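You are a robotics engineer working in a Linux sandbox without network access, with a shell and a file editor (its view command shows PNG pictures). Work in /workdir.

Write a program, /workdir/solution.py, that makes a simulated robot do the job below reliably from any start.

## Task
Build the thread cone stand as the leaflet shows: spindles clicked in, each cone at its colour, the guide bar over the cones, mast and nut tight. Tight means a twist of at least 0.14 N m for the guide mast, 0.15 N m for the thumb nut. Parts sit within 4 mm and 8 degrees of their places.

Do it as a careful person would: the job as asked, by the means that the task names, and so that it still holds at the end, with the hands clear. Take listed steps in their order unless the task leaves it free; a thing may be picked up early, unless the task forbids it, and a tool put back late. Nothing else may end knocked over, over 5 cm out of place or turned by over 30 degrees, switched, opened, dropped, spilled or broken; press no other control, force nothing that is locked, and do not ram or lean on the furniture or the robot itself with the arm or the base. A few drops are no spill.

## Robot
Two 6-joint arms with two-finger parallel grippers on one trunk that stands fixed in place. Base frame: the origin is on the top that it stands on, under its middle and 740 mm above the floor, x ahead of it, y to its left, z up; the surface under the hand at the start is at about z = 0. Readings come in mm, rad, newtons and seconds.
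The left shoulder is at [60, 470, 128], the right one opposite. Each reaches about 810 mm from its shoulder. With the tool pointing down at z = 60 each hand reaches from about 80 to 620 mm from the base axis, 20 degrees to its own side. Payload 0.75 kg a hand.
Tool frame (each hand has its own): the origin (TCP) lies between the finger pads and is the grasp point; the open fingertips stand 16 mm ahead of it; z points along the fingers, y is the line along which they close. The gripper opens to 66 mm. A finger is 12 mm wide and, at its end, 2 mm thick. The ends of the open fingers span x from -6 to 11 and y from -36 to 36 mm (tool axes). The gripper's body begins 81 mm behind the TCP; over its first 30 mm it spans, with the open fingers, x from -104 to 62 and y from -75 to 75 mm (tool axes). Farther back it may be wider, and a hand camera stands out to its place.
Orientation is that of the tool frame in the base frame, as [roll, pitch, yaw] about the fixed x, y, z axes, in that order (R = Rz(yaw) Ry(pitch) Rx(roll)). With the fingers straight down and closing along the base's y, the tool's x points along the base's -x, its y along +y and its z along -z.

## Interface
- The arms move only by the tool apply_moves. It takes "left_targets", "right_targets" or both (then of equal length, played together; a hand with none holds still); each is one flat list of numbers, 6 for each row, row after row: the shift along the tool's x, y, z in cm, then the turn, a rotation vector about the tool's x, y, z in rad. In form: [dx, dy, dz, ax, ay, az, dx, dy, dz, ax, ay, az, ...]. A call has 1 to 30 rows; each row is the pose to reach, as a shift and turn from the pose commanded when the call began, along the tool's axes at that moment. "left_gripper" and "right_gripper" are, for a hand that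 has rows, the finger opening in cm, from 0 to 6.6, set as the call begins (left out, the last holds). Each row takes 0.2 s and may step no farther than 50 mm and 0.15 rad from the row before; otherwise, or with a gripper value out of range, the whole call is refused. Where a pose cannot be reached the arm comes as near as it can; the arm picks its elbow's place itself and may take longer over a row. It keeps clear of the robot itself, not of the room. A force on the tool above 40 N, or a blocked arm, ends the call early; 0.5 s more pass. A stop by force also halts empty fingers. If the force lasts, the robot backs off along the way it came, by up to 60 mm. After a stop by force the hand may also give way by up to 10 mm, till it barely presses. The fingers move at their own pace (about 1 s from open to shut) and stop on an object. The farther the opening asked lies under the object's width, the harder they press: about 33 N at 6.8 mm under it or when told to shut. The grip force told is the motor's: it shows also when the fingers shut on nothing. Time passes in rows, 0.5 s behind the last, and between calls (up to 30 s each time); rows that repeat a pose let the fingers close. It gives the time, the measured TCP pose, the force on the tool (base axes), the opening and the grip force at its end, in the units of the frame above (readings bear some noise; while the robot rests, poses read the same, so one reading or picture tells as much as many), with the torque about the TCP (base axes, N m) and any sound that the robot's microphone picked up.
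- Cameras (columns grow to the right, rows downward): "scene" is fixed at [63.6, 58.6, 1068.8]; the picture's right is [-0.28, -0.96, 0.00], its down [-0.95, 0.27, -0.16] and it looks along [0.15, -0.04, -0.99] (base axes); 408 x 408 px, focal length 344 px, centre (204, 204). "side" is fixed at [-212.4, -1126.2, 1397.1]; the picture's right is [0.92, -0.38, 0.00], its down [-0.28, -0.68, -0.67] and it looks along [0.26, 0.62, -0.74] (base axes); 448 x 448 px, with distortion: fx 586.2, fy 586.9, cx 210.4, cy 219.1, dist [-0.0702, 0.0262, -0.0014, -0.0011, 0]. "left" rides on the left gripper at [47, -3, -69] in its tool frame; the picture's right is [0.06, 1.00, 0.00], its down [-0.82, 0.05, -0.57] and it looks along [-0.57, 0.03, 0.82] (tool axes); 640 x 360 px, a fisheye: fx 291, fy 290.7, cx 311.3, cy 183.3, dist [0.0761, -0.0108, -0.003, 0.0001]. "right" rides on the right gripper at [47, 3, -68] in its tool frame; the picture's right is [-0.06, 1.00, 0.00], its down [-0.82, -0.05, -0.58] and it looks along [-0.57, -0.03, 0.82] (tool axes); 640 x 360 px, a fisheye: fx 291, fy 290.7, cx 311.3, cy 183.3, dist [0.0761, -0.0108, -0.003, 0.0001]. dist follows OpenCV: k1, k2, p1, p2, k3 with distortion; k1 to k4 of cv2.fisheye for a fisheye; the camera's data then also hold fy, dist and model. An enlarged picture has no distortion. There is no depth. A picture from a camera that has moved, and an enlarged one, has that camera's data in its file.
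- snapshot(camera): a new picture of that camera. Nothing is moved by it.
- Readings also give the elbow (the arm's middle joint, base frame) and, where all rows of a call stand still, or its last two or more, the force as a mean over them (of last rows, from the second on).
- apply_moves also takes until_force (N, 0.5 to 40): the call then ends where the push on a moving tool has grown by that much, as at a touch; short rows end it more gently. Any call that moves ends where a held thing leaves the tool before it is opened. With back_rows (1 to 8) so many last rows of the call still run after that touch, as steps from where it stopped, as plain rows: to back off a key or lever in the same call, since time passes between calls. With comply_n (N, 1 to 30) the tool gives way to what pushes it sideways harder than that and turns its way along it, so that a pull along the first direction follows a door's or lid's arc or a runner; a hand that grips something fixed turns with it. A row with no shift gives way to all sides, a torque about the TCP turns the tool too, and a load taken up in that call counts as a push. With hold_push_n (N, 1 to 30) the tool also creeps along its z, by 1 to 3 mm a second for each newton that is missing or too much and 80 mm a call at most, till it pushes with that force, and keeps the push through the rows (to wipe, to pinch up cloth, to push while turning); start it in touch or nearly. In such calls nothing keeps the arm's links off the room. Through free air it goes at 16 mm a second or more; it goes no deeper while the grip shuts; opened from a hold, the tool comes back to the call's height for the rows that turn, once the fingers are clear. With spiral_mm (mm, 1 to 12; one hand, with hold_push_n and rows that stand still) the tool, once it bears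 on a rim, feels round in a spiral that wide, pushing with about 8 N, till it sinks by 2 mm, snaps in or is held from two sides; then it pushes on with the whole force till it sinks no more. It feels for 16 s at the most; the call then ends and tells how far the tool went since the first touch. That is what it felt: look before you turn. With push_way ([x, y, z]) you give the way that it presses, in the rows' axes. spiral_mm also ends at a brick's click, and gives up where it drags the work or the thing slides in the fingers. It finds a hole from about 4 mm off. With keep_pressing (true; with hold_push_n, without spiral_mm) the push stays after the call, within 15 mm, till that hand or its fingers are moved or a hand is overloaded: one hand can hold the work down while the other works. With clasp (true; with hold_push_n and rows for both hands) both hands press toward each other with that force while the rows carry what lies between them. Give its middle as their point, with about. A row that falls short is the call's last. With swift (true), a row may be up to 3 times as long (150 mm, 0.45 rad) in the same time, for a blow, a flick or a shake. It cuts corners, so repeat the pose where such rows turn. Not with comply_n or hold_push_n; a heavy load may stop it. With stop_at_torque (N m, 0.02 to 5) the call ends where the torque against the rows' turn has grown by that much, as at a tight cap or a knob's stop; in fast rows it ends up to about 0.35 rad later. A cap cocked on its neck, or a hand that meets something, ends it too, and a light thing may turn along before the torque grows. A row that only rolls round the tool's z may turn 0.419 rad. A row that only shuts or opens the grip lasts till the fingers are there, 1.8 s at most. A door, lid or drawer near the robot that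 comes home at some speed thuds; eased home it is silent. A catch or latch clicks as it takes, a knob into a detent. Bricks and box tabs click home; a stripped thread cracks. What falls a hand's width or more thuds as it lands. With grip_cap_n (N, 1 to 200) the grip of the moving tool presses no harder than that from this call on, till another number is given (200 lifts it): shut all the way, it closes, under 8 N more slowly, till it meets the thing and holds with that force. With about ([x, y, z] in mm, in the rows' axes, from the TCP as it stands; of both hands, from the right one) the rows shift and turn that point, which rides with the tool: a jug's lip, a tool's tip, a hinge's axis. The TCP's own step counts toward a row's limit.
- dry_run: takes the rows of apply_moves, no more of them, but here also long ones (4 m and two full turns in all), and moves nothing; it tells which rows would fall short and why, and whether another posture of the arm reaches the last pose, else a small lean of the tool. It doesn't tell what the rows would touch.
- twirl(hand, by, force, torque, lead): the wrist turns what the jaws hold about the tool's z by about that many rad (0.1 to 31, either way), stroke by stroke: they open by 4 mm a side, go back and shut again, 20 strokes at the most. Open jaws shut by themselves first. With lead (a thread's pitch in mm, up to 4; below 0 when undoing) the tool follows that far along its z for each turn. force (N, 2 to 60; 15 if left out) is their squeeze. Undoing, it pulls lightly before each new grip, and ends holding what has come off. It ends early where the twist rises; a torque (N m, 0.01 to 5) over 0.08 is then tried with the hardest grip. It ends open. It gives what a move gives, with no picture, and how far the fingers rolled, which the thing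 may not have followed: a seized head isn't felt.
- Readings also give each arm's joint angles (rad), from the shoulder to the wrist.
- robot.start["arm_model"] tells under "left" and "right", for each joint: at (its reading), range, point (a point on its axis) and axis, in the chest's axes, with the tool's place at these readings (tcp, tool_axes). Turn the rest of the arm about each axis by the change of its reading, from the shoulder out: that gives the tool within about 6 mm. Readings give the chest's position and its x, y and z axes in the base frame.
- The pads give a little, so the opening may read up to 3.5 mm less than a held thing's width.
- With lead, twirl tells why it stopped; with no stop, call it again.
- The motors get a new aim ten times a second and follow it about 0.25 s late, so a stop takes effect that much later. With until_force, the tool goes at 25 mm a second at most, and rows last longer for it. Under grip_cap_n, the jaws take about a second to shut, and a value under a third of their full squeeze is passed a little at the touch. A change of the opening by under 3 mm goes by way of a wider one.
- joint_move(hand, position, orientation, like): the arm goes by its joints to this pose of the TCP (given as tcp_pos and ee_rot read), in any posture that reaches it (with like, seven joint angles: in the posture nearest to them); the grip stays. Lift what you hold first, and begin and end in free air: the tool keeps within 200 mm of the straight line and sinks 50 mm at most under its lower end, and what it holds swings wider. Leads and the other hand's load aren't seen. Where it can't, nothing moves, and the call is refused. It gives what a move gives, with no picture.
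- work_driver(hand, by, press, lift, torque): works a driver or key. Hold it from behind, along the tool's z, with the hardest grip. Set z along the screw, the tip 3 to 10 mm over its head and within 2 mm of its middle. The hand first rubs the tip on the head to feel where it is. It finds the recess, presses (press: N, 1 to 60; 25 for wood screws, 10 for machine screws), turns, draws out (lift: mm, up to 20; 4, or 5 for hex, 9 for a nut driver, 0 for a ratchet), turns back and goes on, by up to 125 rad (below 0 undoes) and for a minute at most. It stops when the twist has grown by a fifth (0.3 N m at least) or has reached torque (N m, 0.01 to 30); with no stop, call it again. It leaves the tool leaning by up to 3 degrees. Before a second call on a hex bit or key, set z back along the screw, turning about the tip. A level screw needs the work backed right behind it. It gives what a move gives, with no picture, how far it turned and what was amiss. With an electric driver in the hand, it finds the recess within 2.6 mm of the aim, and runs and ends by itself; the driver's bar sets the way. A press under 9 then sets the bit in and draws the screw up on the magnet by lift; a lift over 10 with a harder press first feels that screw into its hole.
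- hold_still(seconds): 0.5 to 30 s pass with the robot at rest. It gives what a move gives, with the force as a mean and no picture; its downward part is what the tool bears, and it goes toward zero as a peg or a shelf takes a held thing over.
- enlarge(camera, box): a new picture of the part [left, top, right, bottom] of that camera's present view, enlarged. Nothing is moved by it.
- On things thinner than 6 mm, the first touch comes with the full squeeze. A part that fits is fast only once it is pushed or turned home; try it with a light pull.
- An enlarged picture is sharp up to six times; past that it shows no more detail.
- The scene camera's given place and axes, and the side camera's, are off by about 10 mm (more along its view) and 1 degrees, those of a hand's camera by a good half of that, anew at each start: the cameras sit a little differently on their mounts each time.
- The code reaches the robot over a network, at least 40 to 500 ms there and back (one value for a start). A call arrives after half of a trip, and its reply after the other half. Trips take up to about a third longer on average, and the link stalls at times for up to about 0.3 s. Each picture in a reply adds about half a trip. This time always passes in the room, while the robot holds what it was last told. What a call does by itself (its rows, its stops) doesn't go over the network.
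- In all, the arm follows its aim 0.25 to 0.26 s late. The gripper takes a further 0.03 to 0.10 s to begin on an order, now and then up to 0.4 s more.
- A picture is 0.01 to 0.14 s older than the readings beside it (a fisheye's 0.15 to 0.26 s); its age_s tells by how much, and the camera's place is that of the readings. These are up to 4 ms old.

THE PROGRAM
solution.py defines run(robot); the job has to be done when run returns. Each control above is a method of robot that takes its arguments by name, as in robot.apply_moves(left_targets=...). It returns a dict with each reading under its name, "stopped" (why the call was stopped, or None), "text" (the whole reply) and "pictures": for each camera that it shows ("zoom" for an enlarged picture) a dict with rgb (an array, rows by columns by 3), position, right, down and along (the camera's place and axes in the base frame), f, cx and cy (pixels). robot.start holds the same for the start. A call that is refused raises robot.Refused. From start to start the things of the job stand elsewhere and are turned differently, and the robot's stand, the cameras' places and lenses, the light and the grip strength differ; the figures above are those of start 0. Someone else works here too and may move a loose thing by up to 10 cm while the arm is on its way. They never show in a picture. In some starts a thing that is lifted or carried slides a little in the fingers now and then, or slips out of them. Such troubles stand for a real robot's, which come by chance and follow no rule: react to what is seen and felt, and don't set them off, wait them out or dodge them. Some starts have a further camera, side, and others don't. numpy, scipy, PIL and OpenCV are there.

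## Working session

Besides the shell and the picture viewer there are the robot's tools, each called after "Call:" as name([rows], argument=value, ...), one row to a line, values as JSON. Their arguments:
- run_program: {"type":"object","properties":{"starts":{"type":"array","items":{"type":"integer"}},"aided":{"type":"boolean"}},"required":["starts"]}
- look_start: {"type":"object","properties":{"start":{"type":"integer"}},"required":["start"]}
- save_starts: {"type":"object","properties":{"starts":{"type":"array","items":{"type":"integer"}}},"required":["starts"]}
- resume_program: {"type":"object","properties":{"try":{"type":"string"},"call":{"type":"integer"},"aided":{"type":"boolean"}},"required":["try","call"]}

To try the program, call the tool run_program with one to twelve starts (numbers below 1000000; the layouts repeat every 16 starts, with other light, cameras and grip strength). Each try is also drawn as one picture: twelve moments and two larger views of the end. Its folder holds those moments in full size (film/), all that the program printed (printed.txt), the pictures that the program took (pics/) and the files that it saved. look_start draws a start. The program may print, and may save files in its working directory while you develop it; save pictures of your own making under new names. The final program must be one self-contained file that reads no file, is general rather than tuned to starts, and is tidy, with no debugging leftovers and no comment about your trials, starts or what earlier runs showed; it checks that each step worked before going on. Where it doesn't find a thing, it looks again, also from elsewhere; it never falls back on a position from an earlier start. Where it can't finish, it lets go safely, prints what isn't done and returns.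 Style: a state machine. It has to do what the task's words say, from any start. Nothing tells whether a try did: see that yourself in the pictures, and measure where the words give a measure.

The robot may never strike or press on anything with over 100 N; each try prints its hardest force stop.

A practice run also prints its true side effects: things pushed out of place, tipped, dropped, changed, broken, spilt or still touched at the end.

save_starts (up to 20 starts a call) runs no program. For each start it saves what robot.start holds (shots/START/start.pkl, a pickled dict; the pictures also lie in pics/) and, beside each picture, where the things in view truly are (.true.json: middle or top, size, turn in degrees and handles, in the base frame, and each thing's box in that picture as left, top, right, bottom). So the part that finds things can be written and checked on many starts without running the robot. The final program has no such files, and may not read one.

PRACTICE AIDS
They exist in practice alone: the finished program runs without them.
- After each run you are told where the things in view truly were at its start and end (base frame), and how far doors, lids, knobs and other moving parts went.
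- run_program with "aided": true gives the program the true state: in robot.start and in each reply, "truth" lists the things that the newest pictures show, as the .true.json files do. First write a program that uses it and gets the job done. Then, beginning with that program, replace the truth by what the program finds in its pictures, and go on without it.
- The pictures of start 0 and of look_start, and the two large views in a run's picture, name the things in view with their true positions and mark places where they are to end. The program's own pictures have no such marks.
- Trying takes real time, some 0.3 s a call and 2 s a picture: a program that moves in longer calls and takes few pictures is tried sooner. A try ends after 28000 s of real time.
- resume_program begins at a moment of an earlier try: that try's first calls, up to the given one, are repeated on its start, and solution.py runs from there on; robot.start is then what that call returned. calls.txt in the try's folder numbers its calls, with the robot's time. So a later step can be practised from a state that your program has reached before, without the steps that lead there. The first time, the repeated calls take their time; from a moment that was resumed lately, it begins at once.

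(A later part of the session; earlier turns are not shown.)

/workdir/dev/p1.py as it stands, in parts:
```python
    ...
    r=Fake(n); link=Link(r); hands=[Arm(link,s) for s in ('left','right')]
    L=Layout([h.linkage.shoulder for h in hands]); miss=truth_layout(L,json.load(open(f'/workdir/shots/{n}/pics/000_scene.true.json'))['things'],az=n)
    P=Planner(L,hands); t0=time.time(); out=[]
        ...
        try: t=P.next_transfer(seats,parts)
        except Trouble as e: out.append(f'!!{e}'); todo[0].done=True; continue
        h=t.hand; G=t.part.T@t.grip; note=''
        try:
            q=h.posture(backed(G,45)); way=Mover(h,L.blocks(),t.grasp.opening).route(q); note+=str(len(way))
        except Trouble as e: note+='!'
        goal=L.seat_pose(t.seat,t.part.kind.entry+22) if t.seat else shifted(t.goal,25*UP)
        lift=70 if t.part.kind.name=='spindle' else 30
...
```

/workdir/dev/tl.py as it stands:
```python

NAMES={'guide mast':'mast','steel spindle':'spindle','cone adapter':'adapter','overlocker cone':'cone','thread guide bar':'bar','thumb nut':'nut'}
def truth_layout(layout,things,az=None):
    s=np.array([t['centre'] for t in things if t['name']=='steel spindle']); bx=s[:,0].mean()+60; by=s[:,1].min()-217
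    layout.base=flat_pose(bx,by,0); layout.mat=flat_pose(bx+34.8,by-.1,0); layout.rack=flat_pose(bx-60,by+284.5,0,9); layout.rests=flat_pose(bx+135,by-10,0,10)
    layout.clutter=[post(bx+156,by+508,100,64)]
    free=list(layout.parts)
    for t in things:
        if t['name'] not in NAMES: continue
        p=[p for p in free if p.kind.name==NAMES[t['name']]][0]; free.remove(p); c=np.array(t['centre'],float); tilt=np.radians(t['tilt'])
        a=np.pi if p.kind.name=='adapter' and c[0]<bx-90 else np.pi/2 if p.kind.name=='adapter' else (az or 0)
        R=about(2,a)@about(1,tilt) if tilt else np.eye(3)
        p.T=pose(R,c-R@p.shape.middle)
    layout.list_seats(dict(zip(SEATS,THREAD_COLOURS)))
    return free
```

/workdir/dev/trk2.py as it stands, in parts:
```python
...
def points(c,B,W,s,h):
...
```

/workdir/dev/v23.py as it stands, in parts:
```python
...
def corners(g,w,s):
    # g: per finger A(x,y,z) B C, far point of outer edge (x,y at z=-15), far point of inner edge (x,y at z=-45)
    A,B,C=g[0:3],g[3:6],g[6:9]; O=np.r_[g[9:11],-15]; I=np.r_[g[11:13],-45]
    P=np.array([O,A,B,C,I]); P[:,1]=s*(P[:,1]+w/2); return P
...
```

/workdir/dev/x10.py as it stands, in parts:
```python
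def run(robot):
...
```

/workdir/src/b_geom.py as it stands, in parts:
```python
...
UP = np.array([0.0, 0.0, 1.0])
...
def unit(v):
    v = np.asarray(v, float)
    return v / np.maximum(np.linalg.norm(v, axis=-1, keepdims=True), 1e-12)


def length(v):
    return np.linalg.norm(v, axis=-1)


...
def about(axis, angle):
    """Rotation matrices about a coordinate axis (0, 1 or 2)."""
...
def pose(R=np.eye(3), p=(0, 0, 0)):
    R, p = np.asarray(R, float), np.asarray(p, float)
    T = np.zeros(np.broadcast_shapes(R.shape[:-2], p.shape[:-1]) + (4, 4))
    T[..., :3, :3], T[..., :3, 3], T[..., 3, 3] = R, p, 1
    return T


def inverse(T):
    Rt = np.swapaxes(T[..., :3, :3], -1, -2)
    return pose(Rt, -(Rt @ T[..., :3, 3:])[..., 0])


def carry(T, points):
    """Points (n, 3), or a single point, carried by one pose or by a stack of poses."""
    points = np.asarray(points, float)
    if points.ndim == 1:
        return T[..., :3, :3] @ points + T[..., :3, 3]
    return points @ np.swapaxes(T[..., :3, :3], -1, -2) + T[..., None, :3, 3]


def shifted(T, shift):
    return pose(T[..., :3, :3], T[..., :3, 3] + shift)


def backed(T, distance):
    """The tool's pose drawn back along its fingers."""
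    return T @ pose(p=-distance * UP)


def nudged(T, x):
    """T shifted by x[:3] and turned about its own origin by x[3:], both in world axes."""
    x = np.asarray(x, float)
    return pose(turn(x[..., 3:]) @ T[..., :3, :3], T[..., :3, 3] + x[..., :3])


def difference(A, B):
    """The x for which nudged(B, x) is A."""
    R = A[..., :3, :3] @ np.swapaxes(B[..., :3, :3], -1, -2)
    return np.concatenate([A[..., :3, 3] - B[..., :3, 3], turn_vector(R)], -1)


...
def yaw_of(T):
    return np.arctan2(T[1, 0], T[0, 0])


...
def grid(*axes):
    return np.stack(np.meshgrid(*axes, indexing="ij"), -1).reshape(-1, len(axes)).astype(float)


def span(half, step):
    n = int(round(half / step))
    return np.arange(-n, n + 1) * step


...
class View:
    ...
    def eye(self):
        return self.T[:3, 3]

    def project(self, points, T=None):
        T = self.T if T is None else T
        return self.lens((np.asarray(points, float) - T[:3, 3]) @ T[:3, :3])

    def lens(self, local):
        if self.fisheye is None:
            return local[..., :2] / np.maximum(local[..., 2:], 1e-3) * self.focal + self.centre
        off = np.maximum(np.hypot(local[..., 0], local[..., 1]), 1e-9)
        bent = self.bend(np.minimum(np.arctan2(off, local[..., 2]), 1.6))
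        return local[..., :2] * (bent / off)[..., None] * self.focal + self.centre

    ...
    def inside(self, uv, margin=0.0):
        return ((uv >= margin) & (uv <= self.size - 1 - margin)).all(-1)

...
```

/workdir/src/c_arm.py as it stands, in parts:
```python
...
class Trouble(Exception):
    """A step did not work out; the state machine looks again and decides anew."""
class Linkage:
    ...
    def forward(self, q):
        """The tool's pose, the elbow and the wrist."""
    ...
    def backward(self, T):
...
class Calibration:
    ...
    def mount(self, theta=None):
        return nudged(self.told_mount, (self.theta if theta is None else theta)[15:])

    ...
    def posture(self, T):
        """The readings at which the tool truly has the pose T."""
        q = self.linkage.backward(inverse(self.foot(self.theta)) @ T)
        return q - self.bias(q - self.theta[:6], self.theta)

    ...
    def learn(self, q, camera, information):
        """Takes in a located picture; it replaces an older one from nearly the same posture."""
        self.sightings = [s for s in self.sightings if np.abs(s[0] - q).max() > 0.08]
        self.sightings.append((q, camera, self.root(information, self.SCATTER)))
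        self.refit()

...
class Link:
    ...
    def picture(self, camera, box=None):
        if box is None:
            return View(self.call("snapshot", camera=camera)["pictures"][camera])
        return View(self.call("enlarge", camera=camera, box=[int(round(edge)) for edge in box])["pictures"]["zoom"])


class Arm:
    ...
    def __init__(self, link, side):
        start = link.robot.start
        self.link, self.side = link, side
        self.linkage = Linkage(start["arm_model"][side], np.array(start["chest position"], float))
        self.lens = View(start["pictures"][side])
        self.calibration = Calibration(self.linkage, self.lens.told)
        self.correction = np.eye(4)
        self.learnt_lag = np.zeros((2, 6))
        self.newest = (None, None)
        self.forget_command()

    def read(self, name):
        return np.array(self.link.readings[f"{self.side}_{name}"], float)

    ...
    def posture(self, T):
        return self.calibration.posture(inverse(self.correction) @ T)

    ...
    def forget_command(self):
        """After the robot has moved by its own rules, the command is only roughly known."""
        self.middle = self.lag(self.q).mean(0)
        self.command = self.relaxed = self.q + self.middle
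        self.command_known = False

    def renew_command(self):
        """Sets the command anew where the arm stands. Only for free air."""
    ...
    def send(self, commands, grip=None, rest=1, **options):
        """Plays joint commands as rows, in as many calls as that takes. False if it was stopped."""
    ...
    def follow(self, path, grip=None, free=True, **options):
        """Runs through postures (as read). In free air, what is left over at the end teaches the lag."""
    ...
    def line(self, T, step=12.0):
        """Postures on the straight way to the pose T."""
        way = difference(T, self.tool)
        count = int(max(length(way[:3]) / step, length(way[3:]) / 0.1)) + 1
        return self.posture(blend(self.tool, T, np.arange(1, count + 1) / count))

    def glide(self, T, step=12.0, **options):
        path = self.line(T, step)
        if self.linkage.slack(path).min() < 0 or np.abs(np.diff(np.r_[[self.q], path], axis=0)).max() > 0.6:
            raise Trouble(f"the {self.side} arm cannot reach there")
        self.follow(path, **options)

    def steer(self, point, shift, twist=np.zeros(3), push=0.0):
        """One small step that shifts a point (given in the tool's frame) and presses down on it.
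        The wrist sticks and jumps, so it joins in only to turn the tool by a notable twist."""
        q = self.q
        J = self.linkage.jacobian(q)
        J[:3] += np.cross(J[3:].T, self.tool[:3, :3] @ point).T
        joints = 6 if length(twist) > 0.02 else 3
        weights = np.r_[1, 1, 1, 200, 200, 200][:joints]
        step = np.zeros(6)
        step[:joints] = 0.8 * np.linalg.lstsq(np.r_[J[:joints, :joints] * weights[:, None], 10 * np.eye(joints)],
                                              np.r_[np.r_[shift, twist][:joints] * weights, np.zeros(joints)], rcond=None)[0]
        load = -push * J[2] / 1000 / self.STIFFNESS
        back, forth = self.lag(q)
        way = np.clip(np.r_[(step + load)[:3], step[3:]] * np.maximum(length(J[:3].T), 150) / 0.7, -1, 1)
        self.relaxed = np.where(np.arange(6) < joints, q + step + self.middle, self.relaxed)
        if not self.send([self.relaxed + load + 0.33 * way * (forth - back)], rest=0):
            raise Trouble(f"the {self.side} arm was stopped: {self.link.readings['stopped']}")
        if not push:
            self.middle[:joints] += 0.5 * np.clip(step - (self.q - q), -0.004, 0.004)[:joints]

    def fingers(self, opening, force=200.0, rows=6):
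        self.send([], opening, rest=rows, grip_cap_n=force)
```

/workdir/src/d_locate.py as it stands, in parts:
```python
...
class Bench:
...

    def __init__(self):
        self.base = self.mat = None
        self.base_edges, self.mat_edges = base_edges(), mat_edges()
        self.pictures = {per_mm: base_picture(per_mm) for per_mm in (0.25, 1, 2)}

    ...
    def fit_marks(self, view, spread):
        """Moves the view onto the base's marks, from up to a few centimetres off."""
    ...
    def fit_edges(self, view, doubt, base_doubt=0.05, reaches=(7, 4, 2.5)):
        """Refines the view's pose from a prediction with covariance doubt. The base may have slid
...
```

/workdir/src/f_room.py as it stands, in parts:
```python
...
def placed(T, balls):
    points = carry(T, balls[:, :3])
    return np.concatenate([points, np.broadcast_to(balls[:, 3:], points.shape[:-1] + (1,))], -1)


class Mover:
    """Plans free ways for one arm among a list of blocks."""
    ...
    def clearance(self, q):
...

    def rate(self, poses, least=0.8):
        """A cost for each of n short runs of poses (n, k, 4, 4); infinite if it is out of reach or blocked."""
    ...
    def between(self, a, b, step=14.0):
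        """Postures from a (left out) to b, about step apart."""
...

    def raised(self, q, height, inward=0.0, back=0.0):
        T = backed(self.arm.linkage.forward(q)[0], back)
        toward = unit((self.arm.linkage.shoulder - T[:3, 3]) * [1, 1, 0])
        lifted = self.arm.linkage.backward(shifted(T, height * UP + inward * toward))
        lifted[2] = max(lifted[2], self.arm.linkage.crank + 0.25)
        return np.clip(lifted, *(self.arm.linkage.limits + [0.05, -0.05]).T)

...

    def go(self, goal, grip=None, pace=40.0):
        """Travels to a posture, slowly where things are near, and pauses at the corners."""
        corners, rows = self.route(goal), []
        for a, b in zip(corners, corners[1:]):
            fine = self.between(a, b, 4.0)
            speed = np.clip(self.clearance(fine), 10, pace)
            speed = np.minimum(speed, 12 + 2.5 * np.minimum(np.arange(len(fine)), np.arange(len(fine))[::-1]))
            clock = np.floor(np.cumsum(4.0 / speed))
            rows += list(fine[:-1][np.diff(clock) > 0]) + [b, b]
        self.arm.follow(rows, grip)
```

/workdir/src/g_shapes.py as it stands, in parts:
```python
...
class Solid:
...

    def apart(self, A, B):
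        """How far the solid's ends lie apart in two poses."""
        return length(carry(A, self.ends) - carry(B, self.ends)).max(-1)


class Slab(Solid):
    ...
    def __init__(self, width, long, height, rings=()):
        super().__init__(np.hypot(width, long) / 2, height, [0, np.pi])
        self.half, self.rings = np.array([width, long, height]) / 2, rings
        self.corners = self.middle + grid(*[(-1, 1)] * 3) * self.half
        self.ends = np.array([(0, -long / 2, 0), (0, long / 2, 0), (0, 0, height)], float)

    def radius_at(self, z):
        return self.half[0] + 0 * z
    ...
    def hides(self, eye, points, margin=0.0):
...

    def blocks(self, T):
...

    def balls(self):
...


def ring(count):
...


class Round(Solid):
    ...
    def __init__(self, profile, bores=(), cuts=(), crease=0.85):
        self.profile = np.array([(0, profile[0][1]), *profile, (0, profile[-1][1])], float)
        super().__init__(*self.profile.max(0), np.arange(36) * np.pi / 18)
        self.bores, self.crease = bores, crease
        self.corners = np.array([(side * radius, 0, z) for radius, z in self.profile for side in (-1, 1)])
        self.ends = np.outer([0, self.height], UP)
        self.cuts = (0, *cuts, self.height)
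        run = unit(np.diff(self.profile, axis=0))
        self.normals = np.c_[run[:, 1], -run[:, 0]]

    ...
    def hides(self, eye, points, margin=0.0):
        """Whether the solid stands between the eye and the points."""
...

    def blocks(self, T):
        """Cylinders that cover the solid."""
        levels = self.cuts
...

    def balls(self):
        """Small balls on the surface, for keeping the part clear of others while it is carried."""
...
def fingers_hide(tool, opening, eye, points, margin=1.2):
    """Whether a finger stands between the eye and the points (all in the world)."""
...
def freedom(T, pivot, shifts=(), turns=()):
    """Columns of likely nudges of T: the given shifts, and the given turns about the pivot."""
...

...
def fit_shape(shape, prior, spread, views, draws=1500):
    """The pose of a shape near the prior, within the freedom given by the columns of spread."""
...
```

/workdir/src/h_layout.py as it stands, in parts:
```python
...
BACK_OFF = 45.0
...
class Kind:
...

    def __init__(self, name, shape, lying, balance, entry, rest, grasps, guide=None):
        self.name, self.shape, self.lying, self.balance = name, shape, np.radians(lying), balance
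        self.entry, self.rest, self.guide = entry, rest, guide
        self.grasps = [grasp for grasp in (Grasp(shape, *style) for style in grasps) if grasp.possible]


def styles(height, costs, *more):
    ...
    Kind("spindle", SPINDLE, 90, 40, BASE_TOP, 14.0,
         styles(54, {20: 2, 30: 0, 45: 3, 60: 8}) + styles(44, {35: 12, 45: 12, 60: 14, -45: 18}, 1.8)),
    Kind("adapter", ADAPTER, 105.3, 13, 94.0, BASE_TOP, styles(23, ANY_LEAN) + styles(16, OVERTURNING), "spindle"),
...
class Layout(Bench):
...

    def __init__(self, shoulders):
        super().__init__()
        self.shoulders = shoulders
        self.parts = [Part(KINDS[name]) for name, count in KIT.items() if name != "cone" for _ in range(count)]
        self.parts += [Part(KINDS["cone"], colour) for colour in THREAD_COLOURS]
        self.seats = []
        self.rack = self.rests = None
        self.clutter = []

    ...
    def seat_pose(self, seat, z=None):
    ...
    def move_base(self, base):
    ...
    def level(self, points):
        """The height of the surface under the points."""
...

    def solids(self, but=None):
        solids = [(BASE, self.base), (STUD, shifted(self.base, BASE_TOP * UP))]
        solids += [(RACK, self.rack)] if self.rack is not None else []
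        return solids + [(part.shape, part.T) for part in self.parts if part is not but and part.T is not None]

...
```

```bash
cd /workdir/dev && cat > p2.py <<'E'
src=open('p1.py').read()
src=src.replace("except Trouble as e: note+='!'\n        goal","except Trouble as e:\n            note+='!'; m=Mover(h,L.blocks(),t.grasp.opening); print('PICK',t.part,h.q,q,m.clearance(np.array([h.q,q])),[m.clearance(m.raised(qq,*l)).round().item() for qq in (h.q,q) for l in [(30,0,0),(65,0,0),(110,0,0),(220,150,0)]],m.clearance(m.between(m.raised(h.q,220,150),m.raised(q,220,150))).min())\n        goal")
src=src.replace("except Trouble as e: note+='!'\n        setq","except Trouble as e:\n            note+='!'; q=h.posture(tools[k]); print('PLACE',t.part,h.q,q,m.clearance(np.array([h.q,q])),[m.clearance(m.raised(qq,*l)).round().item() for qq in (h.q,q) for l in [(30,0,0),(65,0,0),(110,0,0),(220,150,0)]],m.clearance(m.between(m.raised(h.q,220,150),m.raised(q,220,150))).min())\n        setq")
src=src.replace(",*out)",")")
exec(src)
E
export OMP_NUM_THREADS=1; (python p2.py 1 3 > ../tmp/p1a.txt 2>&1 & python p2.py 9 2 > ../tmp/p1b.txt 2>&1; wait); cat ../tmp/p1a.txt ../tmp/p1b.txt
```

```text
PLACE amber cone [ 0.25 -0.2   2.24  0.    1.11  0.07] [1.16 0.63 0.8  0.   1.72 2.73] [29.99 18.2 ] [60.0, 60.0, 60.0, 60.0, 15.0, -5.0, -10.0, 60.0] 60.0
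1 [270. -40.] 26s 0
PICK adapter [-1.48  0.74  1.22  1.14  1.16 -1.8 ] [-0.88  0.64  1.23  0.09  1.8   0.16] [17.05 17.52] [17.0, 17.0, 18.0, 21.0, 39.0, 60.0, 60.0, 60.0] 26.639503479003906
PICK nut [0.89 0.19 1.38 0.28 1.24 2.42] [0.78 0.48 1.41 0.   1.25 0.95] [37.5   8.69] [60.0, 60.0, 60.0, 60.0, -2.0, 19.0, 46.0, 60.0] 60.0
PLACE nut [0.78 0.5  1.43 0.   1.21 0.95] [ 1.03  0.58  0.7  -0.    1.86 -0.54] [20.1  23.19] [-1.0, 6.0, 41.0, 60.0, 40.0, 14.0, 42.0, 60.0] 60.0
3 [320. -40.] 29s 0
PICK nut [0.9  0.2  1.3  0.13 1.48 2.47] [0.71 0.4  1.55 0.   1.2  0.71] [37.58  9.43] [60.0, 60.0, 60.0, 60.0, -1.0, 20.0, 53.0, 60.0] 60.0
PLACE nut [0.71 0.42 1.58 0.   1.15 0.71] [ 0.97  0.37  1.05 -0.    1.72 -0.6 ] [20.89 23.19] [0.0, 7.0, 47.0, 60.0, 52.0, 60.0, 60.0, 60.0] 60.0
9 [320. -90.] 25s 0
PICK adapter [-1.51  0.84  0.86  0.79  1.44 -1.62] [-0.75  0.61  1.28 -0.02  1.78 -0.05] [ 5.63 26.34] [6.0, 6.0, 4.0, -8.0, 52.0, 60.0, 60.0, 60.0] 3.3488845825195312
PLACE amber cone [ 1.14 -0.1   2.13  0.    1.12  0.09] [1.16 0.63 0.8  0.   1.72 2.73] [24.27 17.8 ] [49.0, 55.0, 60.0, 60.0, 15.0, -5.0, -12.0, 60.0] 60.0
2 [270. -40.] 37s 0
```

```bash
cd /workdir && cat runs/015_start4/printed.txt | cut -c1-260 | tail -45; cat dev/x6.py; echo; cat runs/016_start4/printed.txt | cut -c1-300 | tail -30
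```

```text
grip t=108 p=[ -0.1  -2.3 147.6] ax=[-0.8  0.8] F=[ 2.3 -4.3  1.9] Mz=-0.04 w=23.2 g=29.8  
turned 2.79 t=118 p=[  0.5  -1.5 147.1] ax=[-0.9  0.9] F=[-1.1  0.2 -0.9] Mz=0.01 w=23.2 g=29.6  
    [-0.6  0.   4. ] [ 0.2 -0.2] 0.65 [  1.5  -0.3 147.7] [([320.0, 60.0, 113.0], 0, 39.0)]
grip t=135 p=[  0.4  -1.6 147.7] ax=[-0.8  0.7] F=[-1.6  1.4 -0.2] Mz=-0.04 w=23.2 g=30.0  
turned 2.80 t=145 p=[  0.5  -1.5 147.7] ax=[-0.9  0.9] F=[-3.5  4.3 -2.7] Mz=0.06 w=23.2 g=30.2  
    [-0.6  0.   2.9] [ 0.1 -0.1] 0.68 [  1.1  -0.2 147.9] [([320.0, 60.0, 111.0], 0, 77.0)]
grip t=162 p=[  0.4  -1.5 147.6] ax=[-0.9  0.8] F=[-1.6  1.3  0.2] Mz=0.02 w=23.2 g=29.4  
turned 2.80 t=172 p=[  0.6  -1.7 148.3] ax=[-0.8  0.8] F=[ 0.8 -1.8  0.2] Mz=0.06 w=23.2 g=29.8  
    [-0.6 -0.   1.8] [ 0.2 -0.1] 0.66 [  1.1  -0.1 148.4] [([320.0, 60.0, 110.0], 0, 116.0)]
grip t=188 p=[  0.7  -2.1 148.3] ax=[-0.7  0.5] F=[ 1.  -2.5  0.7] Mz=-0.06 w=23.2 g=30.2  
turned 2.80 t=199 p=[  1.2  -1.9 148.3] ax=[-0.6  0.6] F=[ 2.2 -3.8  0.8] Mz=0.03 w=23.2 g=30.5  
    [-0.6  0.1  0.6] [ 0.2 -0.2] 0.66 [  1.3  -0.8 148.4] [([320.0, 60.0, 109.0], 0, 157.0)]
grip t=216 p=[  0.6  -1.6 149.5] ax=[-0.8  0.5] F=[ 1.9 -4.1  2.6] Mz=-0.01 w=23.2 g=30.5  
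turned -0.30 t=221 p=[  0.3  -1.3 149.3] ax=[-0.8  0.6] F=[ 1.4 -2.3  3.1] Mz=-0.15 w=23.2 g=29.9 stopped in row 21 (left hand): the torque grew by the amount asked; th 
right_finger_force: 0.0
right_joint angles: [-0.867, -0.517, 0.0, 1.918, 0.0, 1.749, 0.002]
right_elbow: [-3.0, -395.9, 417.9]
left joints allow a turn about the tool's z of: [3.316, -2.618]
chest position: [-0.0, 0.0, 128.1]
chest axes: [[1.0, 0.0, 0.0], [0.0, 1.0, 0.0], [0.0, 0.0, 1.0]]
stopped in row 21 (left hand): the torque grew by the amount asked; the commanded pose is now the measured one
checkpoint seat 99
-0.300:0.16 -0.253:0.17 -0.218:0.22 -0.182:0.27 -0.138:0.24 -0.101:0.22 -0.059:0.29 -0.019:0.25 0.014:0.30 0.051:0.37 0.098:0.33 0.138:0.28 0.178:0.27 0.222:0.24 0.260:0.26 0.295:0.28 0.337:0.31 0.372:0.37 0.414:0.34 0.456:0.29 0.499:0.26 0.548:0.21 0.581:0.22
end t=252 p=[  0.5  -0.7 149.6] ax=[-0.8  0.8] F=[-0.6 -0.7 -0.2] Mz=0.32 w=23.2 g=29.9  
    [ 0.3 -0.8  0. ] [0.  0.3] 0.63 [ -0.2   0.6 149.5] [([320.0, 60.0, 109.0], 0, 0.0)]
def run(robot):
    link,arms,bench,th,hold=restore('/workdir/runs/014_start4/ck_tw.pkl',robot); robot=link.robot; a=arms['left']; bx,by=bench.base[:2,3]; ref=(bx,by,25)
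    def where():
        v=xlook(a,bench,tag='tw',learn=False); T=pose(p=(bx,by,27)); z=xzoom(a,bench,MAST,T,'twz'); T,s,_=fit_shape(MAST,T,freedom(T,T[:3,3],np.diag([1,1,3.]),np.eye(3)[:2]*.01),[z]); print('   ',T[:3,3]-ref,np.degrees(T[:2,2]),round(s,2),v.hand[0][:3,3]-ref,tru(robot,'mast','left'))
    try:
        for i in range(7):
            spin(a,-2.8); a.fingers(0,rows=5); say('grip',a,None,ref); ok=spin(a,2.8,stop_at_torque=.1); say(f'turned {a.q[5]:.2f}',a,None,ref); 
            if not ok: break
            a.fingers(36,rows=3); where()
        print(link.readings['text'][-400:]); checkpoint('seat',link,(link,arms,bench,th,hold)); L=[]
        for i in range(25):
            if a.command[5]>2.9: break
            spin(a,a.command[5]+.04); L.append(f"{a.q[5]:.3f}:{a.read('ft_torque')[2]:.2f}"); 
            if 'sound' in link.readings['text']: print(link.readings['text'][-200:])
        print(*L); say('end',a,None,ref); where()
    finally: dump()

shut t=251 p=[261.6 274.8  67.6] ax=[-29.   17.7] F=[ 4.9 -4.1 -0.4] Mz=0.02 w=4.9 g=30.1  
lifted t=253 p=[260.2 275.8  96.5] ax=[-28.8  17.4] F=[-0.1 -0.8 -3.3] Mz=0.01 w=4.9 g=30.3  
  hold s0_up score 0.70 moved [ 0.2  0.8 -1. ] [-0.5  0.   0.3] sd [0.13, 0.08, 0.09]
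  best room 18.3 q [-1.3  0.6  1.3  0.6  0.9 -1.3]
  hold s0_h1 score 0.73 moved [ 0.1 -0.1  0.6] [-0.2  0.2  0.1] sd [0.13, 0.07, 0.05]
  align [ 2.3 -2.7 -1.5]0.4 [ 1.6 -3.2  2.3]0.6 [ 0.8 -1.1  1.2]0.4 [-0.5  0.6 -0.6]0.5 [ 0.8 -2.4  2.7]0.6 [ 1.7 -1.8  1.7]0.4 [ 1.7 -0.7  1.1]0.4 [ 0.9  0.9 -1. ]0.5 [ 0.9 -2.3  2.9]0.3 [ 1.  -2.3  3. ]0.4
touch t=292 p=[0.6 2.6 0.1] ax=[ 0.7 -0.5] F=[-1.6  6.3 -2.1] Mz=-0.10 w=4.9 g=29.3 stopped in row 8 (left hand): the force on the tool changed by as much 
    [-0.8  2.8  0.6]
push6 t=295 p=[ 1.8 -0.7 -9. ] ax=[ 0.6 -0.2] F=[-1.3  3.8  1.1] Mz=0.12 w=4.9 g=30.2  
push12 t=297 p=[  5.8  -3.5 -12.9] ax=[-0.5  0.2] F=[-1.7  3.5  9. ] Mz=0.10 w=4.6 g=30.1  
push20 t=299 p=[ 11.1  -6.8 -14.9] ax=[-1.6  0.8] F=[-1.5  6.7 16.4] Mz=0.07 w=5.1 g=30.1  
    [ 10.3  -5.7 -15.1]
[([320.0, -58.0, 54.0], 0, 85.0)]
  best room 23.5 q [-0.7  0.1  2.1 -0.   1.4 -0.1]
Traceback (most recent call last):
  File "solution.py", line 1295, in run
    hold=xpick2(a,bench,B,SPINDLE,pose(p=(*t['centre'][:2],13)),h,lean,24,f's{k}',lift=30,up=30,sd=(.5,.5,.3),rot=.03,z0=17)
  File "solution.py", line 1282, in xpick2
    m.go(arm.posture(shifted(G,up*UP)),opening); T=xfind(arm,bench,shape,T,tag+'_over',**k); G=T@g
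    ~~~~^^^^^^^^^^^^^^^^^^^^^^^^^^^^^^^^^^^^^^^
  File "solution.py", line 913, in go
    corners, rows = self.route(goal), []
                    ~~~~~~~~~~^^^^^^
  File "solution.py", line 909, in route
    raise Trouble(f"the {self.arm.side} arm finds no free way")
<run_path>.Trouble: the left arm finds no free way
```

```bash
cd /workdir && python - <<'E'
import re
p='src/f_room.py'; s=open(p).read()
a=s.index("    def raised(self"); b=s.index("    def go(self")
s=s[:a]+'''    def raised(self, q, height, inward=0.0, back=0.0, aside=0.0):
        T = backed(self.arm.linkage.forward(q)[0], back)
        toward = unit((self.arm.linkage.shoulder - T[:3, 3]) * [1, 1, 0])
        lifted = self.arm.linkage.backward(shifted(T, height * UP + inward * toward + aside * np.cross(UP, toward)))
        lifted[2] = max(lifted[2], self.arm.linkage.crank + 0.25)
        return np.clip(lifted, *(self.arm.linkage.limits + [0.05, -0.05]).T)

    def exits(self, q, roundabout):
        """Short runs of postures that lead from q up and away."""
        lifts = [(30, 0, 0), (65, 0, 0), (0, 0, 60), (65, 40, 0), (110, 0, 0), (60, 0, 70), (110, 70, 0),
                 (160, 40, 0), (160, 120, 0), (120, 40, 80), (220, 150, 0)]
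        detours = np.random.default_rng(0).uniform((0, -40, 0, -80), (70, 120, 50, 80), (50, 4)) if roundabout else lifts[1:5]
        firsts = [self.raised(q, *detour) for detour in detours]
        return [[q]] + [[q, self.raised(q, *lift)] for lift in lifts] + [[q, first, self.raised(first, 140, 100)] for first in firsts]

    def effort(self, way):
        """Long ways count against a route, and so does travel low over the table."""
        tcp = self.arm.linkage.forward(np.array(way))[0][:, :3, 3]
        steps, low = np.diff(tcp, axis=0), np.maximum(170 - np.minimum(tcp[1:, 2], tcp[:-1, 2]), 0)
        turning = np.abs(np.diff(way, axis=0))[:, 3:].max(1)
        return (length(steps) + 40 + 30 * turning + (length(steps[:, :2]) + 60 * turning) * low / 40).sum()

    def route(self, goal):
        """Corner postures of a free way to the goal; near its ends the margin shrinks to what is there."""
        ends = np.array([self.arm.q, goal])
        poses, room = self.arm.linkage.forward(ends)[0], self.clearance(ends)
        legs = {}

        def free(way, margin):
            for a, b in zip(way, way[1:]):
                key = (a.tobytes(), b.tobytes())
                if key not in legs:
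                    path = self.between(a, b)
                    away = difference(self.arm.linkage.forward(path)[0][:, None], poses)
                    legs[key] = self.clearance(path), length(away[..., :3]) + 100 * length(away[..., 3:])
                clearance, away = legs[key]
                if (clearance < np.minimum((room - 2 + 0.006 * margin * away).min(1), margin)).any():
                    return False
            return True

        for margin, roundabout in ((22, False), (13, False), (13, True), (6, True)):
            outs, ins = ([run for run in self.exits(q, roundabout) if free(run, margin)] for q in ends)
            for way in sorted((out + run[::-1] for out in outs for run in ins), key=self.effort)[:250]:
                if free(way, margin):
                    return way
        raise Trouble(f"the {self.arm.side} arm finds no free way")

'''+s[b:]
open(p,'w').write(s)
p='src/h_layout.py'; s=open(p).read()
s=s.replace("styles(54, {20: 2, 30: 0, 45: 3, 60: 8}) +","styles(54, {20: 2, 30: 0, 45: 4}) + styles(49, {53: 10, 60: 16}) +")
open(p,'w').write(s)
E
cd dev; export OMP_NUM_THREADS=1; (python p1.py 1 2 3 > ../tmp/p1a.txt 2>&1 & python p1.py 9 8 4 > ../tmp/p1b.txt 2>&1; wait); cat ../tmp/p1a.txt ../tmp/p1b.txt
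```

```text
1 [270. -40.] 32s 0 Lma+0(140,30|2|33) Rsp-118(54,45|5|35) Lsp+50(54,30|4|34) Lsp+118(54,20|2|44) Lsp-50(54,45|19|44) Rad-118(23,30|6|54) Lad+50(23,-30|6|34) Lad+118(23,15|4|43) Rad-50(23,45|8|54) Rco+50(56,0|18|45) Rco-118(56,15|2|43) Rco+118(56,15|14|43) Rco-50(56,-45|9|44) Rba+0(12,-12|8|44) Rnu+0(12,0|12|34)
2 [270. -40.] 41s 0 Lma+0(140,30|2|33) Rsp-118(54,45|5|35) Lsp+50(54,30|4|34) Lsp+118(54,20|2|44) Lsp-50(54,45|19|44) Rad-118(23,30|6|44) Lad+50(23,-30|6|!4) Lad+118(23,15|4|44) Lad~(23,15|4|44) Rad-50(23,30|11|54) Rco-50(56,15|3|43) Rco-118(56,15|2|43) Rco+118(56,15|14|44) Rco~(40,60|7|44) Rco+50(56,0|17|45) Rba+0(12,-12|8|44) Rnu+0(12,0|12|34)
3 [320. -40.] 29s 0 Lma+0(140,30|2|33) Rsp-118(54,45|5|35) Lsp+50(54,30|4|34) Lsp+118(54,20|2|44) Lsp-50(49,53|11|44) Rad-118(23,15|4|44) Lad+50(23,-30|6|44) Lad+118(23,15|4|44) Lad-50(23,60|21|44) Rco-50(56,15|3|33) Rco-118(56,15|2|43) Rco+50(56,45|16|44) Rco+118(56,30|15|44) Rba+0(12,-25|7|44) Rnu+0(12,0|18|44)
9 [320. -90.] 35s 0 Lma+0(140,30|10|33) Rsp-118(54,30|4|34) Lsp+50(54,30|3|34) Lsp+118(54,20|2|44) Rsp-50(54,45|5|44) Rad-118(23,15|5|44) Rad-50(23,30|10|44) Lad+50(23,-30|5|44) Lad+118(23,15|4|44) Rco-50(56,15|3|43) Rco+50(56,15|13|45) Rco+118(56,15|8|44) Rco-118(56,15|2|43) Rba+0(12,-12|7|44) Rnu+0(12,0|8|44)
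8 [320. -40.] 29s 0 Lma+0(140,30|2|33) Rsp-118(54,45|4|35) Lsp+50(54,30|4|34) Lsp+118(54,20|2|44) Lsp-50(49,53|11|44) Rad-118(23,15|4|44) Lad+50(23,-30|6|44) Lad+118(23,15|4|44) Lad-50(23,60|21|44) Rco-50(56,15|3|33) Rco-118(56,15|2|43) Rco+50(56,45|16|44) Rco+118(56,30|15|44) Rba+0(12,-25|7|44) Rnu+0(12,0|18|34)
4 [320.  60.] 32s 0 Lma+0(140,15|2|33) Lsp-118(54,30|6|34) Lsp-50(54,30|9|45) Lsp+50(54,30|5|44) Lsp+118(54,20|2|44) Lad-118(23,15|12|44) Lad-50(23,-45|10|44) Lad+50(23,-30|6|44) Lad+118(23,15|4|44) Rco-50(56,15|5|33) Rco-118(56,15|2|43) Rco+118(56,60|27|44) Rco~(56,15|2|44) Lco+50(56,30|7|44) Lba+0(12,-12|7|44) Rnu~(12,0|12|45) Lnu+0(12,0|13|44)
```

```bash
cd /workdir && python - <<'E'
p='src/f_room.py'; s=open(p).read()
s=s.replace('''        return [[q]] + [[q, self.raised(q, *lift)] for lift in lifts] + [[q, first, self.raised(first, 140, 100)] for first in firsts]
''','''        runs = [[q]] + [[q, self.raised(q, *lift)] for lift in lifts] + [[q, first, self.raised(first, 140, 100)] for first in firsts]
        return runs + [[q, *self.arm.trail[skip:skip + 2]] for skip in (0, 1) if roundabout]
''')
s=s.replace('''        self.arm.follow(rows, grip)
''','''        self.arm.trail = corners[::-1]
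        self.arm.follow(rows, grip)
''')
open(p,'w').write(s)
p='src/c_arm.py'; s=open(p).read()
s=s.replace('''        self.newest = (None, None)
        self.forget_command()
''','''        self.newest = (None, None)
        self.trail = []
        self.forget_command()
''')
s=s.replace("joints = 6 if length(twist) > 0.02 else 3","joints = 6 if length(twist) > 0.02 or length(shift) > 4 else 3")
s=s.replace("0.33 * way","0.38 * way")
open(p,'w').write(s)
p='src/g_shapes.py'; s=open(p).read()
s=s.replace('''    def apart(self, A, B):''','''    def wobble(self, T, doubt):
        """Likely nudges of the solid where it rests, if its place is known to about doubt (mm)."""
        hinges = [T[:3, k] * min(0.6 * doubt / lever, 0.12) for k, lever in self.levers.items()]
        return freedom(T, carry(T, self.middle), np.diag([doubt, doubt, min(doubt, 2.0)]), hinges)

    def apart(self, A, B):''')
s=s.replace('''        self.ends = np.array([(0, -long / 2, 0), (0, long / 2, 0), (0, 0, height)], float)
''','''        self.ends = np.array([(0, -long / 2, 0), (0, long / 2, 0), (0, 0, height)], float)
        self.hull, self.levers = self.corners, {0: 2 * long, 1: long, 2: long / 2}
''')
s=s.replace('''        self.ends = np.outer([0, self.height], UP)
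''','''        self.ends = np.outer([0, self.height], UP)
        self.hull = np.concatenate([radius * ring(8) + z * UP for radius, z in self.profile[1:-1]])
        self.levers = {0: self.reach, 1: self.reach}
''')
open(p,'w').write(s)
E
cat > src/i_hand.py <<'E'


# ---------------------------------------------------------------- looking, taking, placing and screwing

class Hand(Arm):
    """An arm at work. While it has a part, hold is that part's pose in the tool's frame."""

    PARKED = np.array([0.86, -0.5, 1.92, 0.0, 1.74, 0.0])
    HOVER = 22.0
    STROKE = 2.8
    TIGHT = 0.2

    def __init__(self, link, side, layout):
        super().__init__(link, side)
        self.layout = layout
        self.home = self.PARKED * [1 if side == "left" else -1, 1, 1, 1, 1, 1]
        self.part = self.grasp = self.hold = None

    # ---- seeing

    def aimed(self, view):
        view.T = self.tool @ self.calibration.mount()
        view.hand = (self.tool, self.width)
        return view

    def look(self):
        """Takes a picture, and finds from the edges of base and mat where the hand truly is."""
        self.correction = np.eye(4)
        view = self.aimed(self.link.picture(self.side))
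        information = self.layout.locate(view, self.calibration.doubt(self.q))
        if information is not None:
            self.calibration.learn(self.q, view.T, information)
            self.correction = view.T @ inverse(self.calibration.camera(self.q))
        return self.aimed(view)

    def zoom(self, points):
        """An enlarged picture of the points."""
        size = self.lens.size
        uv = np.clip(self.aimed(self.lens).project(points), 0, size)
        side = np.clip(np.ptp(uv, axis=0).max() + 36, 80, size[1])
        low = np.clip((uv.max(0) + uv.min(0) - side) / 2, 0, size - side)
        return self.aimed(self.link.picture(self.side, [*low, *(low + side)]))

    def covers(self, but):
        held = [(self.part.shape, self.held)] if self.part not in (None, but) else []
        return self.layout.solids(but, self.part) + held

    def examine(self, part, T, spread, points=None):
        """The part's pose from an enlarged picture, or None if it does not show near T."""
        view = self.zoom(carry(T, part.shape.hull if points is None else points))
        view.covers = self.covers(part)
        for widening in (1, 3):
            found, score, _ = fit_shape(part.shape, T, spread * widening, [view])
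            if score > part.kind.likeness:
                return found
        return None

    @property
    def held(self):
        return self.tool @ self.hold

    def check_hold(self, slide=1.0):
        """Measures how the part sits in the fingers."""
        if self.width < max(self.grasp.width - 7, 2.0):
            raise Trouble(f"the {self.part} is not in the fingers")
        x, y, z = self.tool[:3, :3].T
        spread = freedom(self.held, carry(self.tool, self.grasp.pad), [slide * x, 0.4 * y, slide * z],
                         [0.008 * x, 0.008 * z, slide * y / self.part.shape.reach])
        found = self.examine(self.part, self.held, spread)
        if found is None:
            raise Trouble(f"the {self.part} does not show in the fingers")
        self.hold = inverse(self.tool) @ found

    # ---- moving

    def mover(self, opening=0.0):
        load = placed(self.hold, self.part.shape.balls()) if self.part else None
        return Mover(self, self.layout.blocks(self.part), max(opening, self.width), load)

    def travel(self, T, opening=None):
        self.correction = np.eye(4)
        self.go(self.posture(T), opening)

    def go(self, q, opening=None):
        if not self.command_known:
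            self.renew_command()
        self.mover(opening or 0.0).go(q, opening)

    def park(self):
        if np.abs(self.q - self.home).max() > 0.1:
            self.correction = np.eye(4)
            self.go(self.home)

    def settle(self, T, point, tolerance=0.7):
        """Steers a point of the tool to where it lies at the pose T."""
        for _ in range(7):
            miss = carry(T, point) - carry(self.tool, point)
            twist = difference(T, self.tool)[3:]
            if length(miss) < tolerance and length(twist) < 0.025:
                break
            self.steer(point, miss, twist)

    def reach_in(self, T, pad):
        """The last stretch to a grasp."""
        if self.mover().clearance(self.line(T, 6)).min() < -0.5:
            raise Trouble("something is in the way of the fingers")
        self.glide(backed(T, 2.0), 7)
        self.settle(T, pad)

    def release(self, opening):
        """Opens the fingers and draws them back."""
        self.steer(np.zeros(3), np.zeros(3))
        self.fingers(opening, rows=4)
        self.part = None
        self.glide(backed(self.tool, BACK_OFF), 8)

    # ---- taking and placing

    def pick(self, transfer):
        part, grasp = transfer.part, transfer.grasp
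        self.travel(backed(part.T @ transfer.grip, BACK_OFF), grasp.opening)
        self.look()
        expected, part.T = part.T, self.examine(part, part.T, part.shape.wobble(part.T, part.doubt))
        if part.T is None:
            raise Trouble(f"the {part} is not where it was")
        part.doubt = 1.5
        if part.shape.apart(part.T, expected) > 12:
            raise Trouble(f"the {part} has shifted")
        self.reach_in(part.T @ transfer.grip, grasp.pad)
        planned = inverse(transfer.grip)
        self.hold = nudged(planned, difference(inverse(self.tool) @ part.T, planned) * [1, 0, 1, 0, 1, 0])
        self.part, self.grasp, part.seat = part, grasp, None
        self.fingers(0)
        if abs(self.width - grasp.width + 2.5) > 5:
            raise Trouble(f"the fingers did not close on the {part}")
        self.glide(shifted(self.tool, self.layout.lift(part) * UP), 5, free=False)
        self.check_hold(1.5)

    def tool_for(self, goal, rises, wind=0.0):
        """The best pose of the tool that puts the held part at the goal; wind favours a wound-back wrist."""
        tools = goal @ self.part.shape.turns @ inverse(self.hold)
        runs = np.stack([tools, backed(tools, BACK_OFF)] + [shifted(tools, rise * UP) for rise in rises], 1)
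        cost = Mover(self, self.layout.blocks(self.part), self.grasp.opening).rate(runs, -0.5) + wind * self.posture(tools)[:, 5]
        if not np.isfinite(cost.min()):
            raise Trouble(f"the {self.part} cannot be placed as it is held")
        return tools[cost.argmin()]

    def peek(self, tool, point):
        """A pose near the given one from which the held part does not hide the point."""
        marks = point + np.r_[3.5 * ring(6), [-6 * UP]]
        mover = self.mover()
        for shift in sorted(grid(span(36, 9), span(36, 9), [0, 12]), key=length):
            T = shifted(tool, shift)
            camera = T @ self.calibration.mount()
            local = inverse(T @ self.hold)
            hidden = self.part.shape.hides(carry(local, camera[:3, 3]), carry(local, marks), 1.0)
            hidden |= fingers_hide(T, self.width, camera[:3, 3], marks)
            if not hidden.any() and self.lens.inside(self.lens.project(marks, camera), 10).all():
                if np.isfinite(mover.rate(np.array([[T, tool]]), 8.0)[0]):
                    return T
        return tool

    def find_mouth(self, seat):
        """Where the part's foot is to meet the stand; the top of a spindle or of the mast is measured."""
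        mouth, guide = self.layout.seat_pose(seat, seat.kind.entry), self.layout.guide(seat)
        if guide:
            height = guide.shape.height
            spread = freedom(guide.T, guide.T[:3, 3], turns=np.eye(3)[:2] * 0.8 / height)
            found = self.examine(guide, guide.T, spread, grid(span(8, 8), span(8, 8), [height - 16, height + 4]))
            if found is not None:
                mouth[:2, 3] = carry(found, height * UP)[:2]
        return mouth

    def feed(self, mouth, depth):
        """Steers the part's foot down a narrowing funnel. False if it stays on the rim."""
        lowest, stalls = np.inf, 0
        for _ in range(40):
            miss = difference(mouth @ pose(about(2, self.turn_at(mouth))), self.held)
            height = -miss[2]
            if height < -depth or stalls > 4:
                break
            if height < -1.2:
                miss[:2] = 0
            centred = length(miss[:2]) < 0.5 + 0.3 * max(height, 0)
            miss[2] = -1.6 if centred else np.clip(height, 1.5, 4) - height
            self.steer(self.hold[:3, 3], miss[:3], miss[3:])
            stalls = stalls + centred if height > lowest - 0.3 else 0
            lowest = min(lowest, height) if not stalls else lowest
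        return height < -depth

    def turn_at(self, T):
        """The held part's turn about the z of T, as far as that turn does not matter."""
        yaw = yaw_of(inverse(T) @ self.held)
        return np.pi * round(yaw / np.pi) if isinstance(self.part.shape, Slab) else yaw

    def bear_down(self, force):
        """Presses the held part down till it sinks no more."""
        for _ in range(8):
            before = self.held[2, 3]
            self.steer(self.hold[:3, 3], np.zeros(3), push=force)
            if before - self.held[2, 3] < 0.15:
                break

    def lower(self, goal):
        """Slides the held part straight down to rest on the goal's level."""
        drop = self.held[2, 3] - goal[2, 3] - 1.5
        if drop > 2:
            self.glide(shifted(self.tool, -drop * UP), 4, free=False, until_force=14.0)
        self.bear_down(5.0)

    def enter(self, seat):
        """Brings the held part into its seat's mouth."""
        layout, kind = self.layout, seat.kind
        drop = kind.entry - kind.rest
        tool = self.tool_for(layout.seat_pose(seat), [drop / 2, drop + self.HOVER], 4.0 * (kind.name == "nut"))
        hover = shifted(tool, (drop + self.HOVER) * UP)
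        if kind.guide:
            hover = self.peek(hover, layout.seat_pose(seat, kind.entry)[:3, 3])
        self.travel(hover)
        for aside in np.r_[np.zeros((2, 3)), 1.5 * ring(5)]:
            self.look()
            self.check_hold()
            mouth = shifted(self.find_mouth(seat), aside)
            over = mouth @ pose(about(2, self.turn_at(mouth))) @ inverse(self.hold)
            self.follow(np.r_[self.line(shifted(over, 14 * UP)), self.posture(np.array([shifted(over, h * UP) for h in (9, 4.5)]))])
            if self.feed(mouth, kind.depth):
                return
            self.glide(shifted(self.tool, 10 * UP), 5, free=False)
            self.glide(hover)
        raise Trouble(f"the {self.part} does not go onto its seat")

    def set_down(self, goal):
        """Puts the held part on the mat at the goal."""
        self.travel(shifted(self.tool_for(goal, [30]), 30 * UP))
        self.look()
        self.check_hold()
        T = goal @ pose(about(2, self.turn_at(goal))) @ inverse(self.hold)
        self.glide(shifted(T, 5 * UP), 7)
        self.lower(goal)
        self.part.T, self.part.doubt = self.held, 2.0
        self.release(self.grasp.opening)

    # ---- screwing

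    def spin(self, angle, step=0.13, **options):
        """Turns the last joint alone to that angle. False if it was stopped."""
        command = self.command
        rows = np.tile(command, (int(abs(angle - command[5]) / step) + 1, 1))
        rows[:, 5] = np.linspace(command[5], angle, len(rows) + 1)[1:]
        done = self.send(rows, **options)
        self.command[:5] = command[:5]
        return done

    def twist(self):
        return -float(self.read("ft_torque") @ self.tool[:3, 2])

    def stroke(self):
        """One clockwise stroke with what the fingers hold. Gives the twist at which it came to a stop, or 0."""
        while not self.spin(self.STROKE, stop_at_torque=0.1):
            twists = []
            while len(twists) < 12 and self.command[5] < self.STROKE + 0.15:
                self.spin(self.command[5] + 0.05)
                twists.append(self.twist())
                if len(twists) > 3 and not 0.1 < np.mean(twists[-4:]) < 0.4:
                    break
            if len(twists) > 3 and np.mean(twists[-6:]) > 0.1:
                return np.mean(twists[-6:])
            if self.command[5] > self.STROKE - 0.2:
                break
        return 0.0
E
python - <<'E'
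p='/workdir/src/h_layout.py'; s=open(p).read()
s=s.replace('''    def __init__(self, name, shape, lying, balance, entry, rest, grasps, guide=None):
        self.name, self.shape, self.lying, self.balance = name, shape, np.radians(lying), balance
        self.entry, self.rest, self.guide = entry, rest, guide
''','''    def __init__(self, name, shape, lying, balance, entry, rest, grasps, guide=None):
        self.name, self.shape, self.lying, self.balance = name, shape, np.radians(lying), balance
        self.entry, self.rest, self.guide = entry, rest, guide
        self.depth, self.likeness = 2.5, 0.4
''')
s=s.replace('''    def __init__(self, shoulders):
        super().__init__()
        self.shoulders = shoulders
''','''    def __init__(self):
        super().__init__()
        self.shoulders = []
''')
s=s.replace('''    def solids(self, but=None):''','''    def guide(self, seat):
        """The part over whose top the seat's part has to go, if any."""
        return next((other.part for other in self.seats if other.kind.name == seat.kind.guide and other.y == seat.y), None)

    def lift(self, part):
        """How far to lift a part to get it clear, also of the spindle or stud that it may be on."""
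        seats = [seat for seat in self.seats if seat.kind is part.kind and length((self.seat_pose(seat) - part.T)[:2, 3]) < 12]
        return max([30.0] + [seat.kind.entry + 12 - part.T[2, 3] for seat in seats])

    def locate(self, view, doubt):
        """Corrects a view's predicted pose, and the base's. Gives the information gained, or None."""
        predicted = view.T
        if np.diag(doubt)[:3].max() > 1.5 ** 2 and self.fit_marks(view, np.r_[[15.0] * 3, [0.07] * 3]):
            doubt = np.diag(np.r_[[5.0] * 3, [0.03] * 3] ** 2)
        information, base, on_base, on_mat = self.fit_edges(view, doubt, 0.7)
        if on_base + on_mat < 25:
            view.T = predicted
            return None
        self.move_base(base)
        return information

    def solids(self, *but):''')
s=s.replace("for part in self.parts if part is not but and part.T is not None]","for part in self.parts if part not in but and part.T is not None]")
open(p,'w').write(s)
E
sed -i 's/L=Layout(\[h.linkage.shoulder for h in hands\]);/L=Layout(); L.shoulders=[h.linkage.shoulder for h in hands];/' dev/p1.py; cd dev; python -c "from core import *"
```

```text
(no output)
```

```bash
cd /workdir && ls runs/016_start4 runs/016_start4/pics | head -40; head -5 runs/016_start4/calls.txt | cut -c1-200; grep -n "enlarge\|snapshot" runs/016_start4/calls.txt | tail -5 | cut -c1-200; df -h /workdir | tail -1; du -sh runs; free -g | head -2
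```

```text
runs/016_start4:
calls.txt
film
film.png
log.pkl
pics
printed.txt
solution.py

runs/016_start4/pics:
137_left.json
137_left.png
138_zoom.json
138_zoom.png
140_left.json
140_left.png
142_left.json
142_left.png
144_left.json
144_left.png
146_left.json
146_left.png
151_left.json
151_left.png
152_zoom.json
152_zoom.png
157_left.json
157_left.png
158_zoom.json
158_zoom.png
159_left.json
159_left.png
161_left.json
161_left.png
163_left.json
163_left.png
166_left.json
166_left.png
168_left.json
168_left.png
1 1.3 s apply_moves
2 5.8 s apply_moves
3 7.2 s apply_moves
4 10.3 s apply_moves
5 10.6 s snapshot
146:146 292.2 s snapshot
147:147 292.7 s enlarge
151:151 299.4 s snapshot
152:152 299.9 s enlarge
155:155 306.1 s snapshot
/dev/vda        252G  2.2G   79G   3% /
562M	runs
               total        used        free      shared  buff/cache   available
Mem:               3           0           3           0           0           3
```

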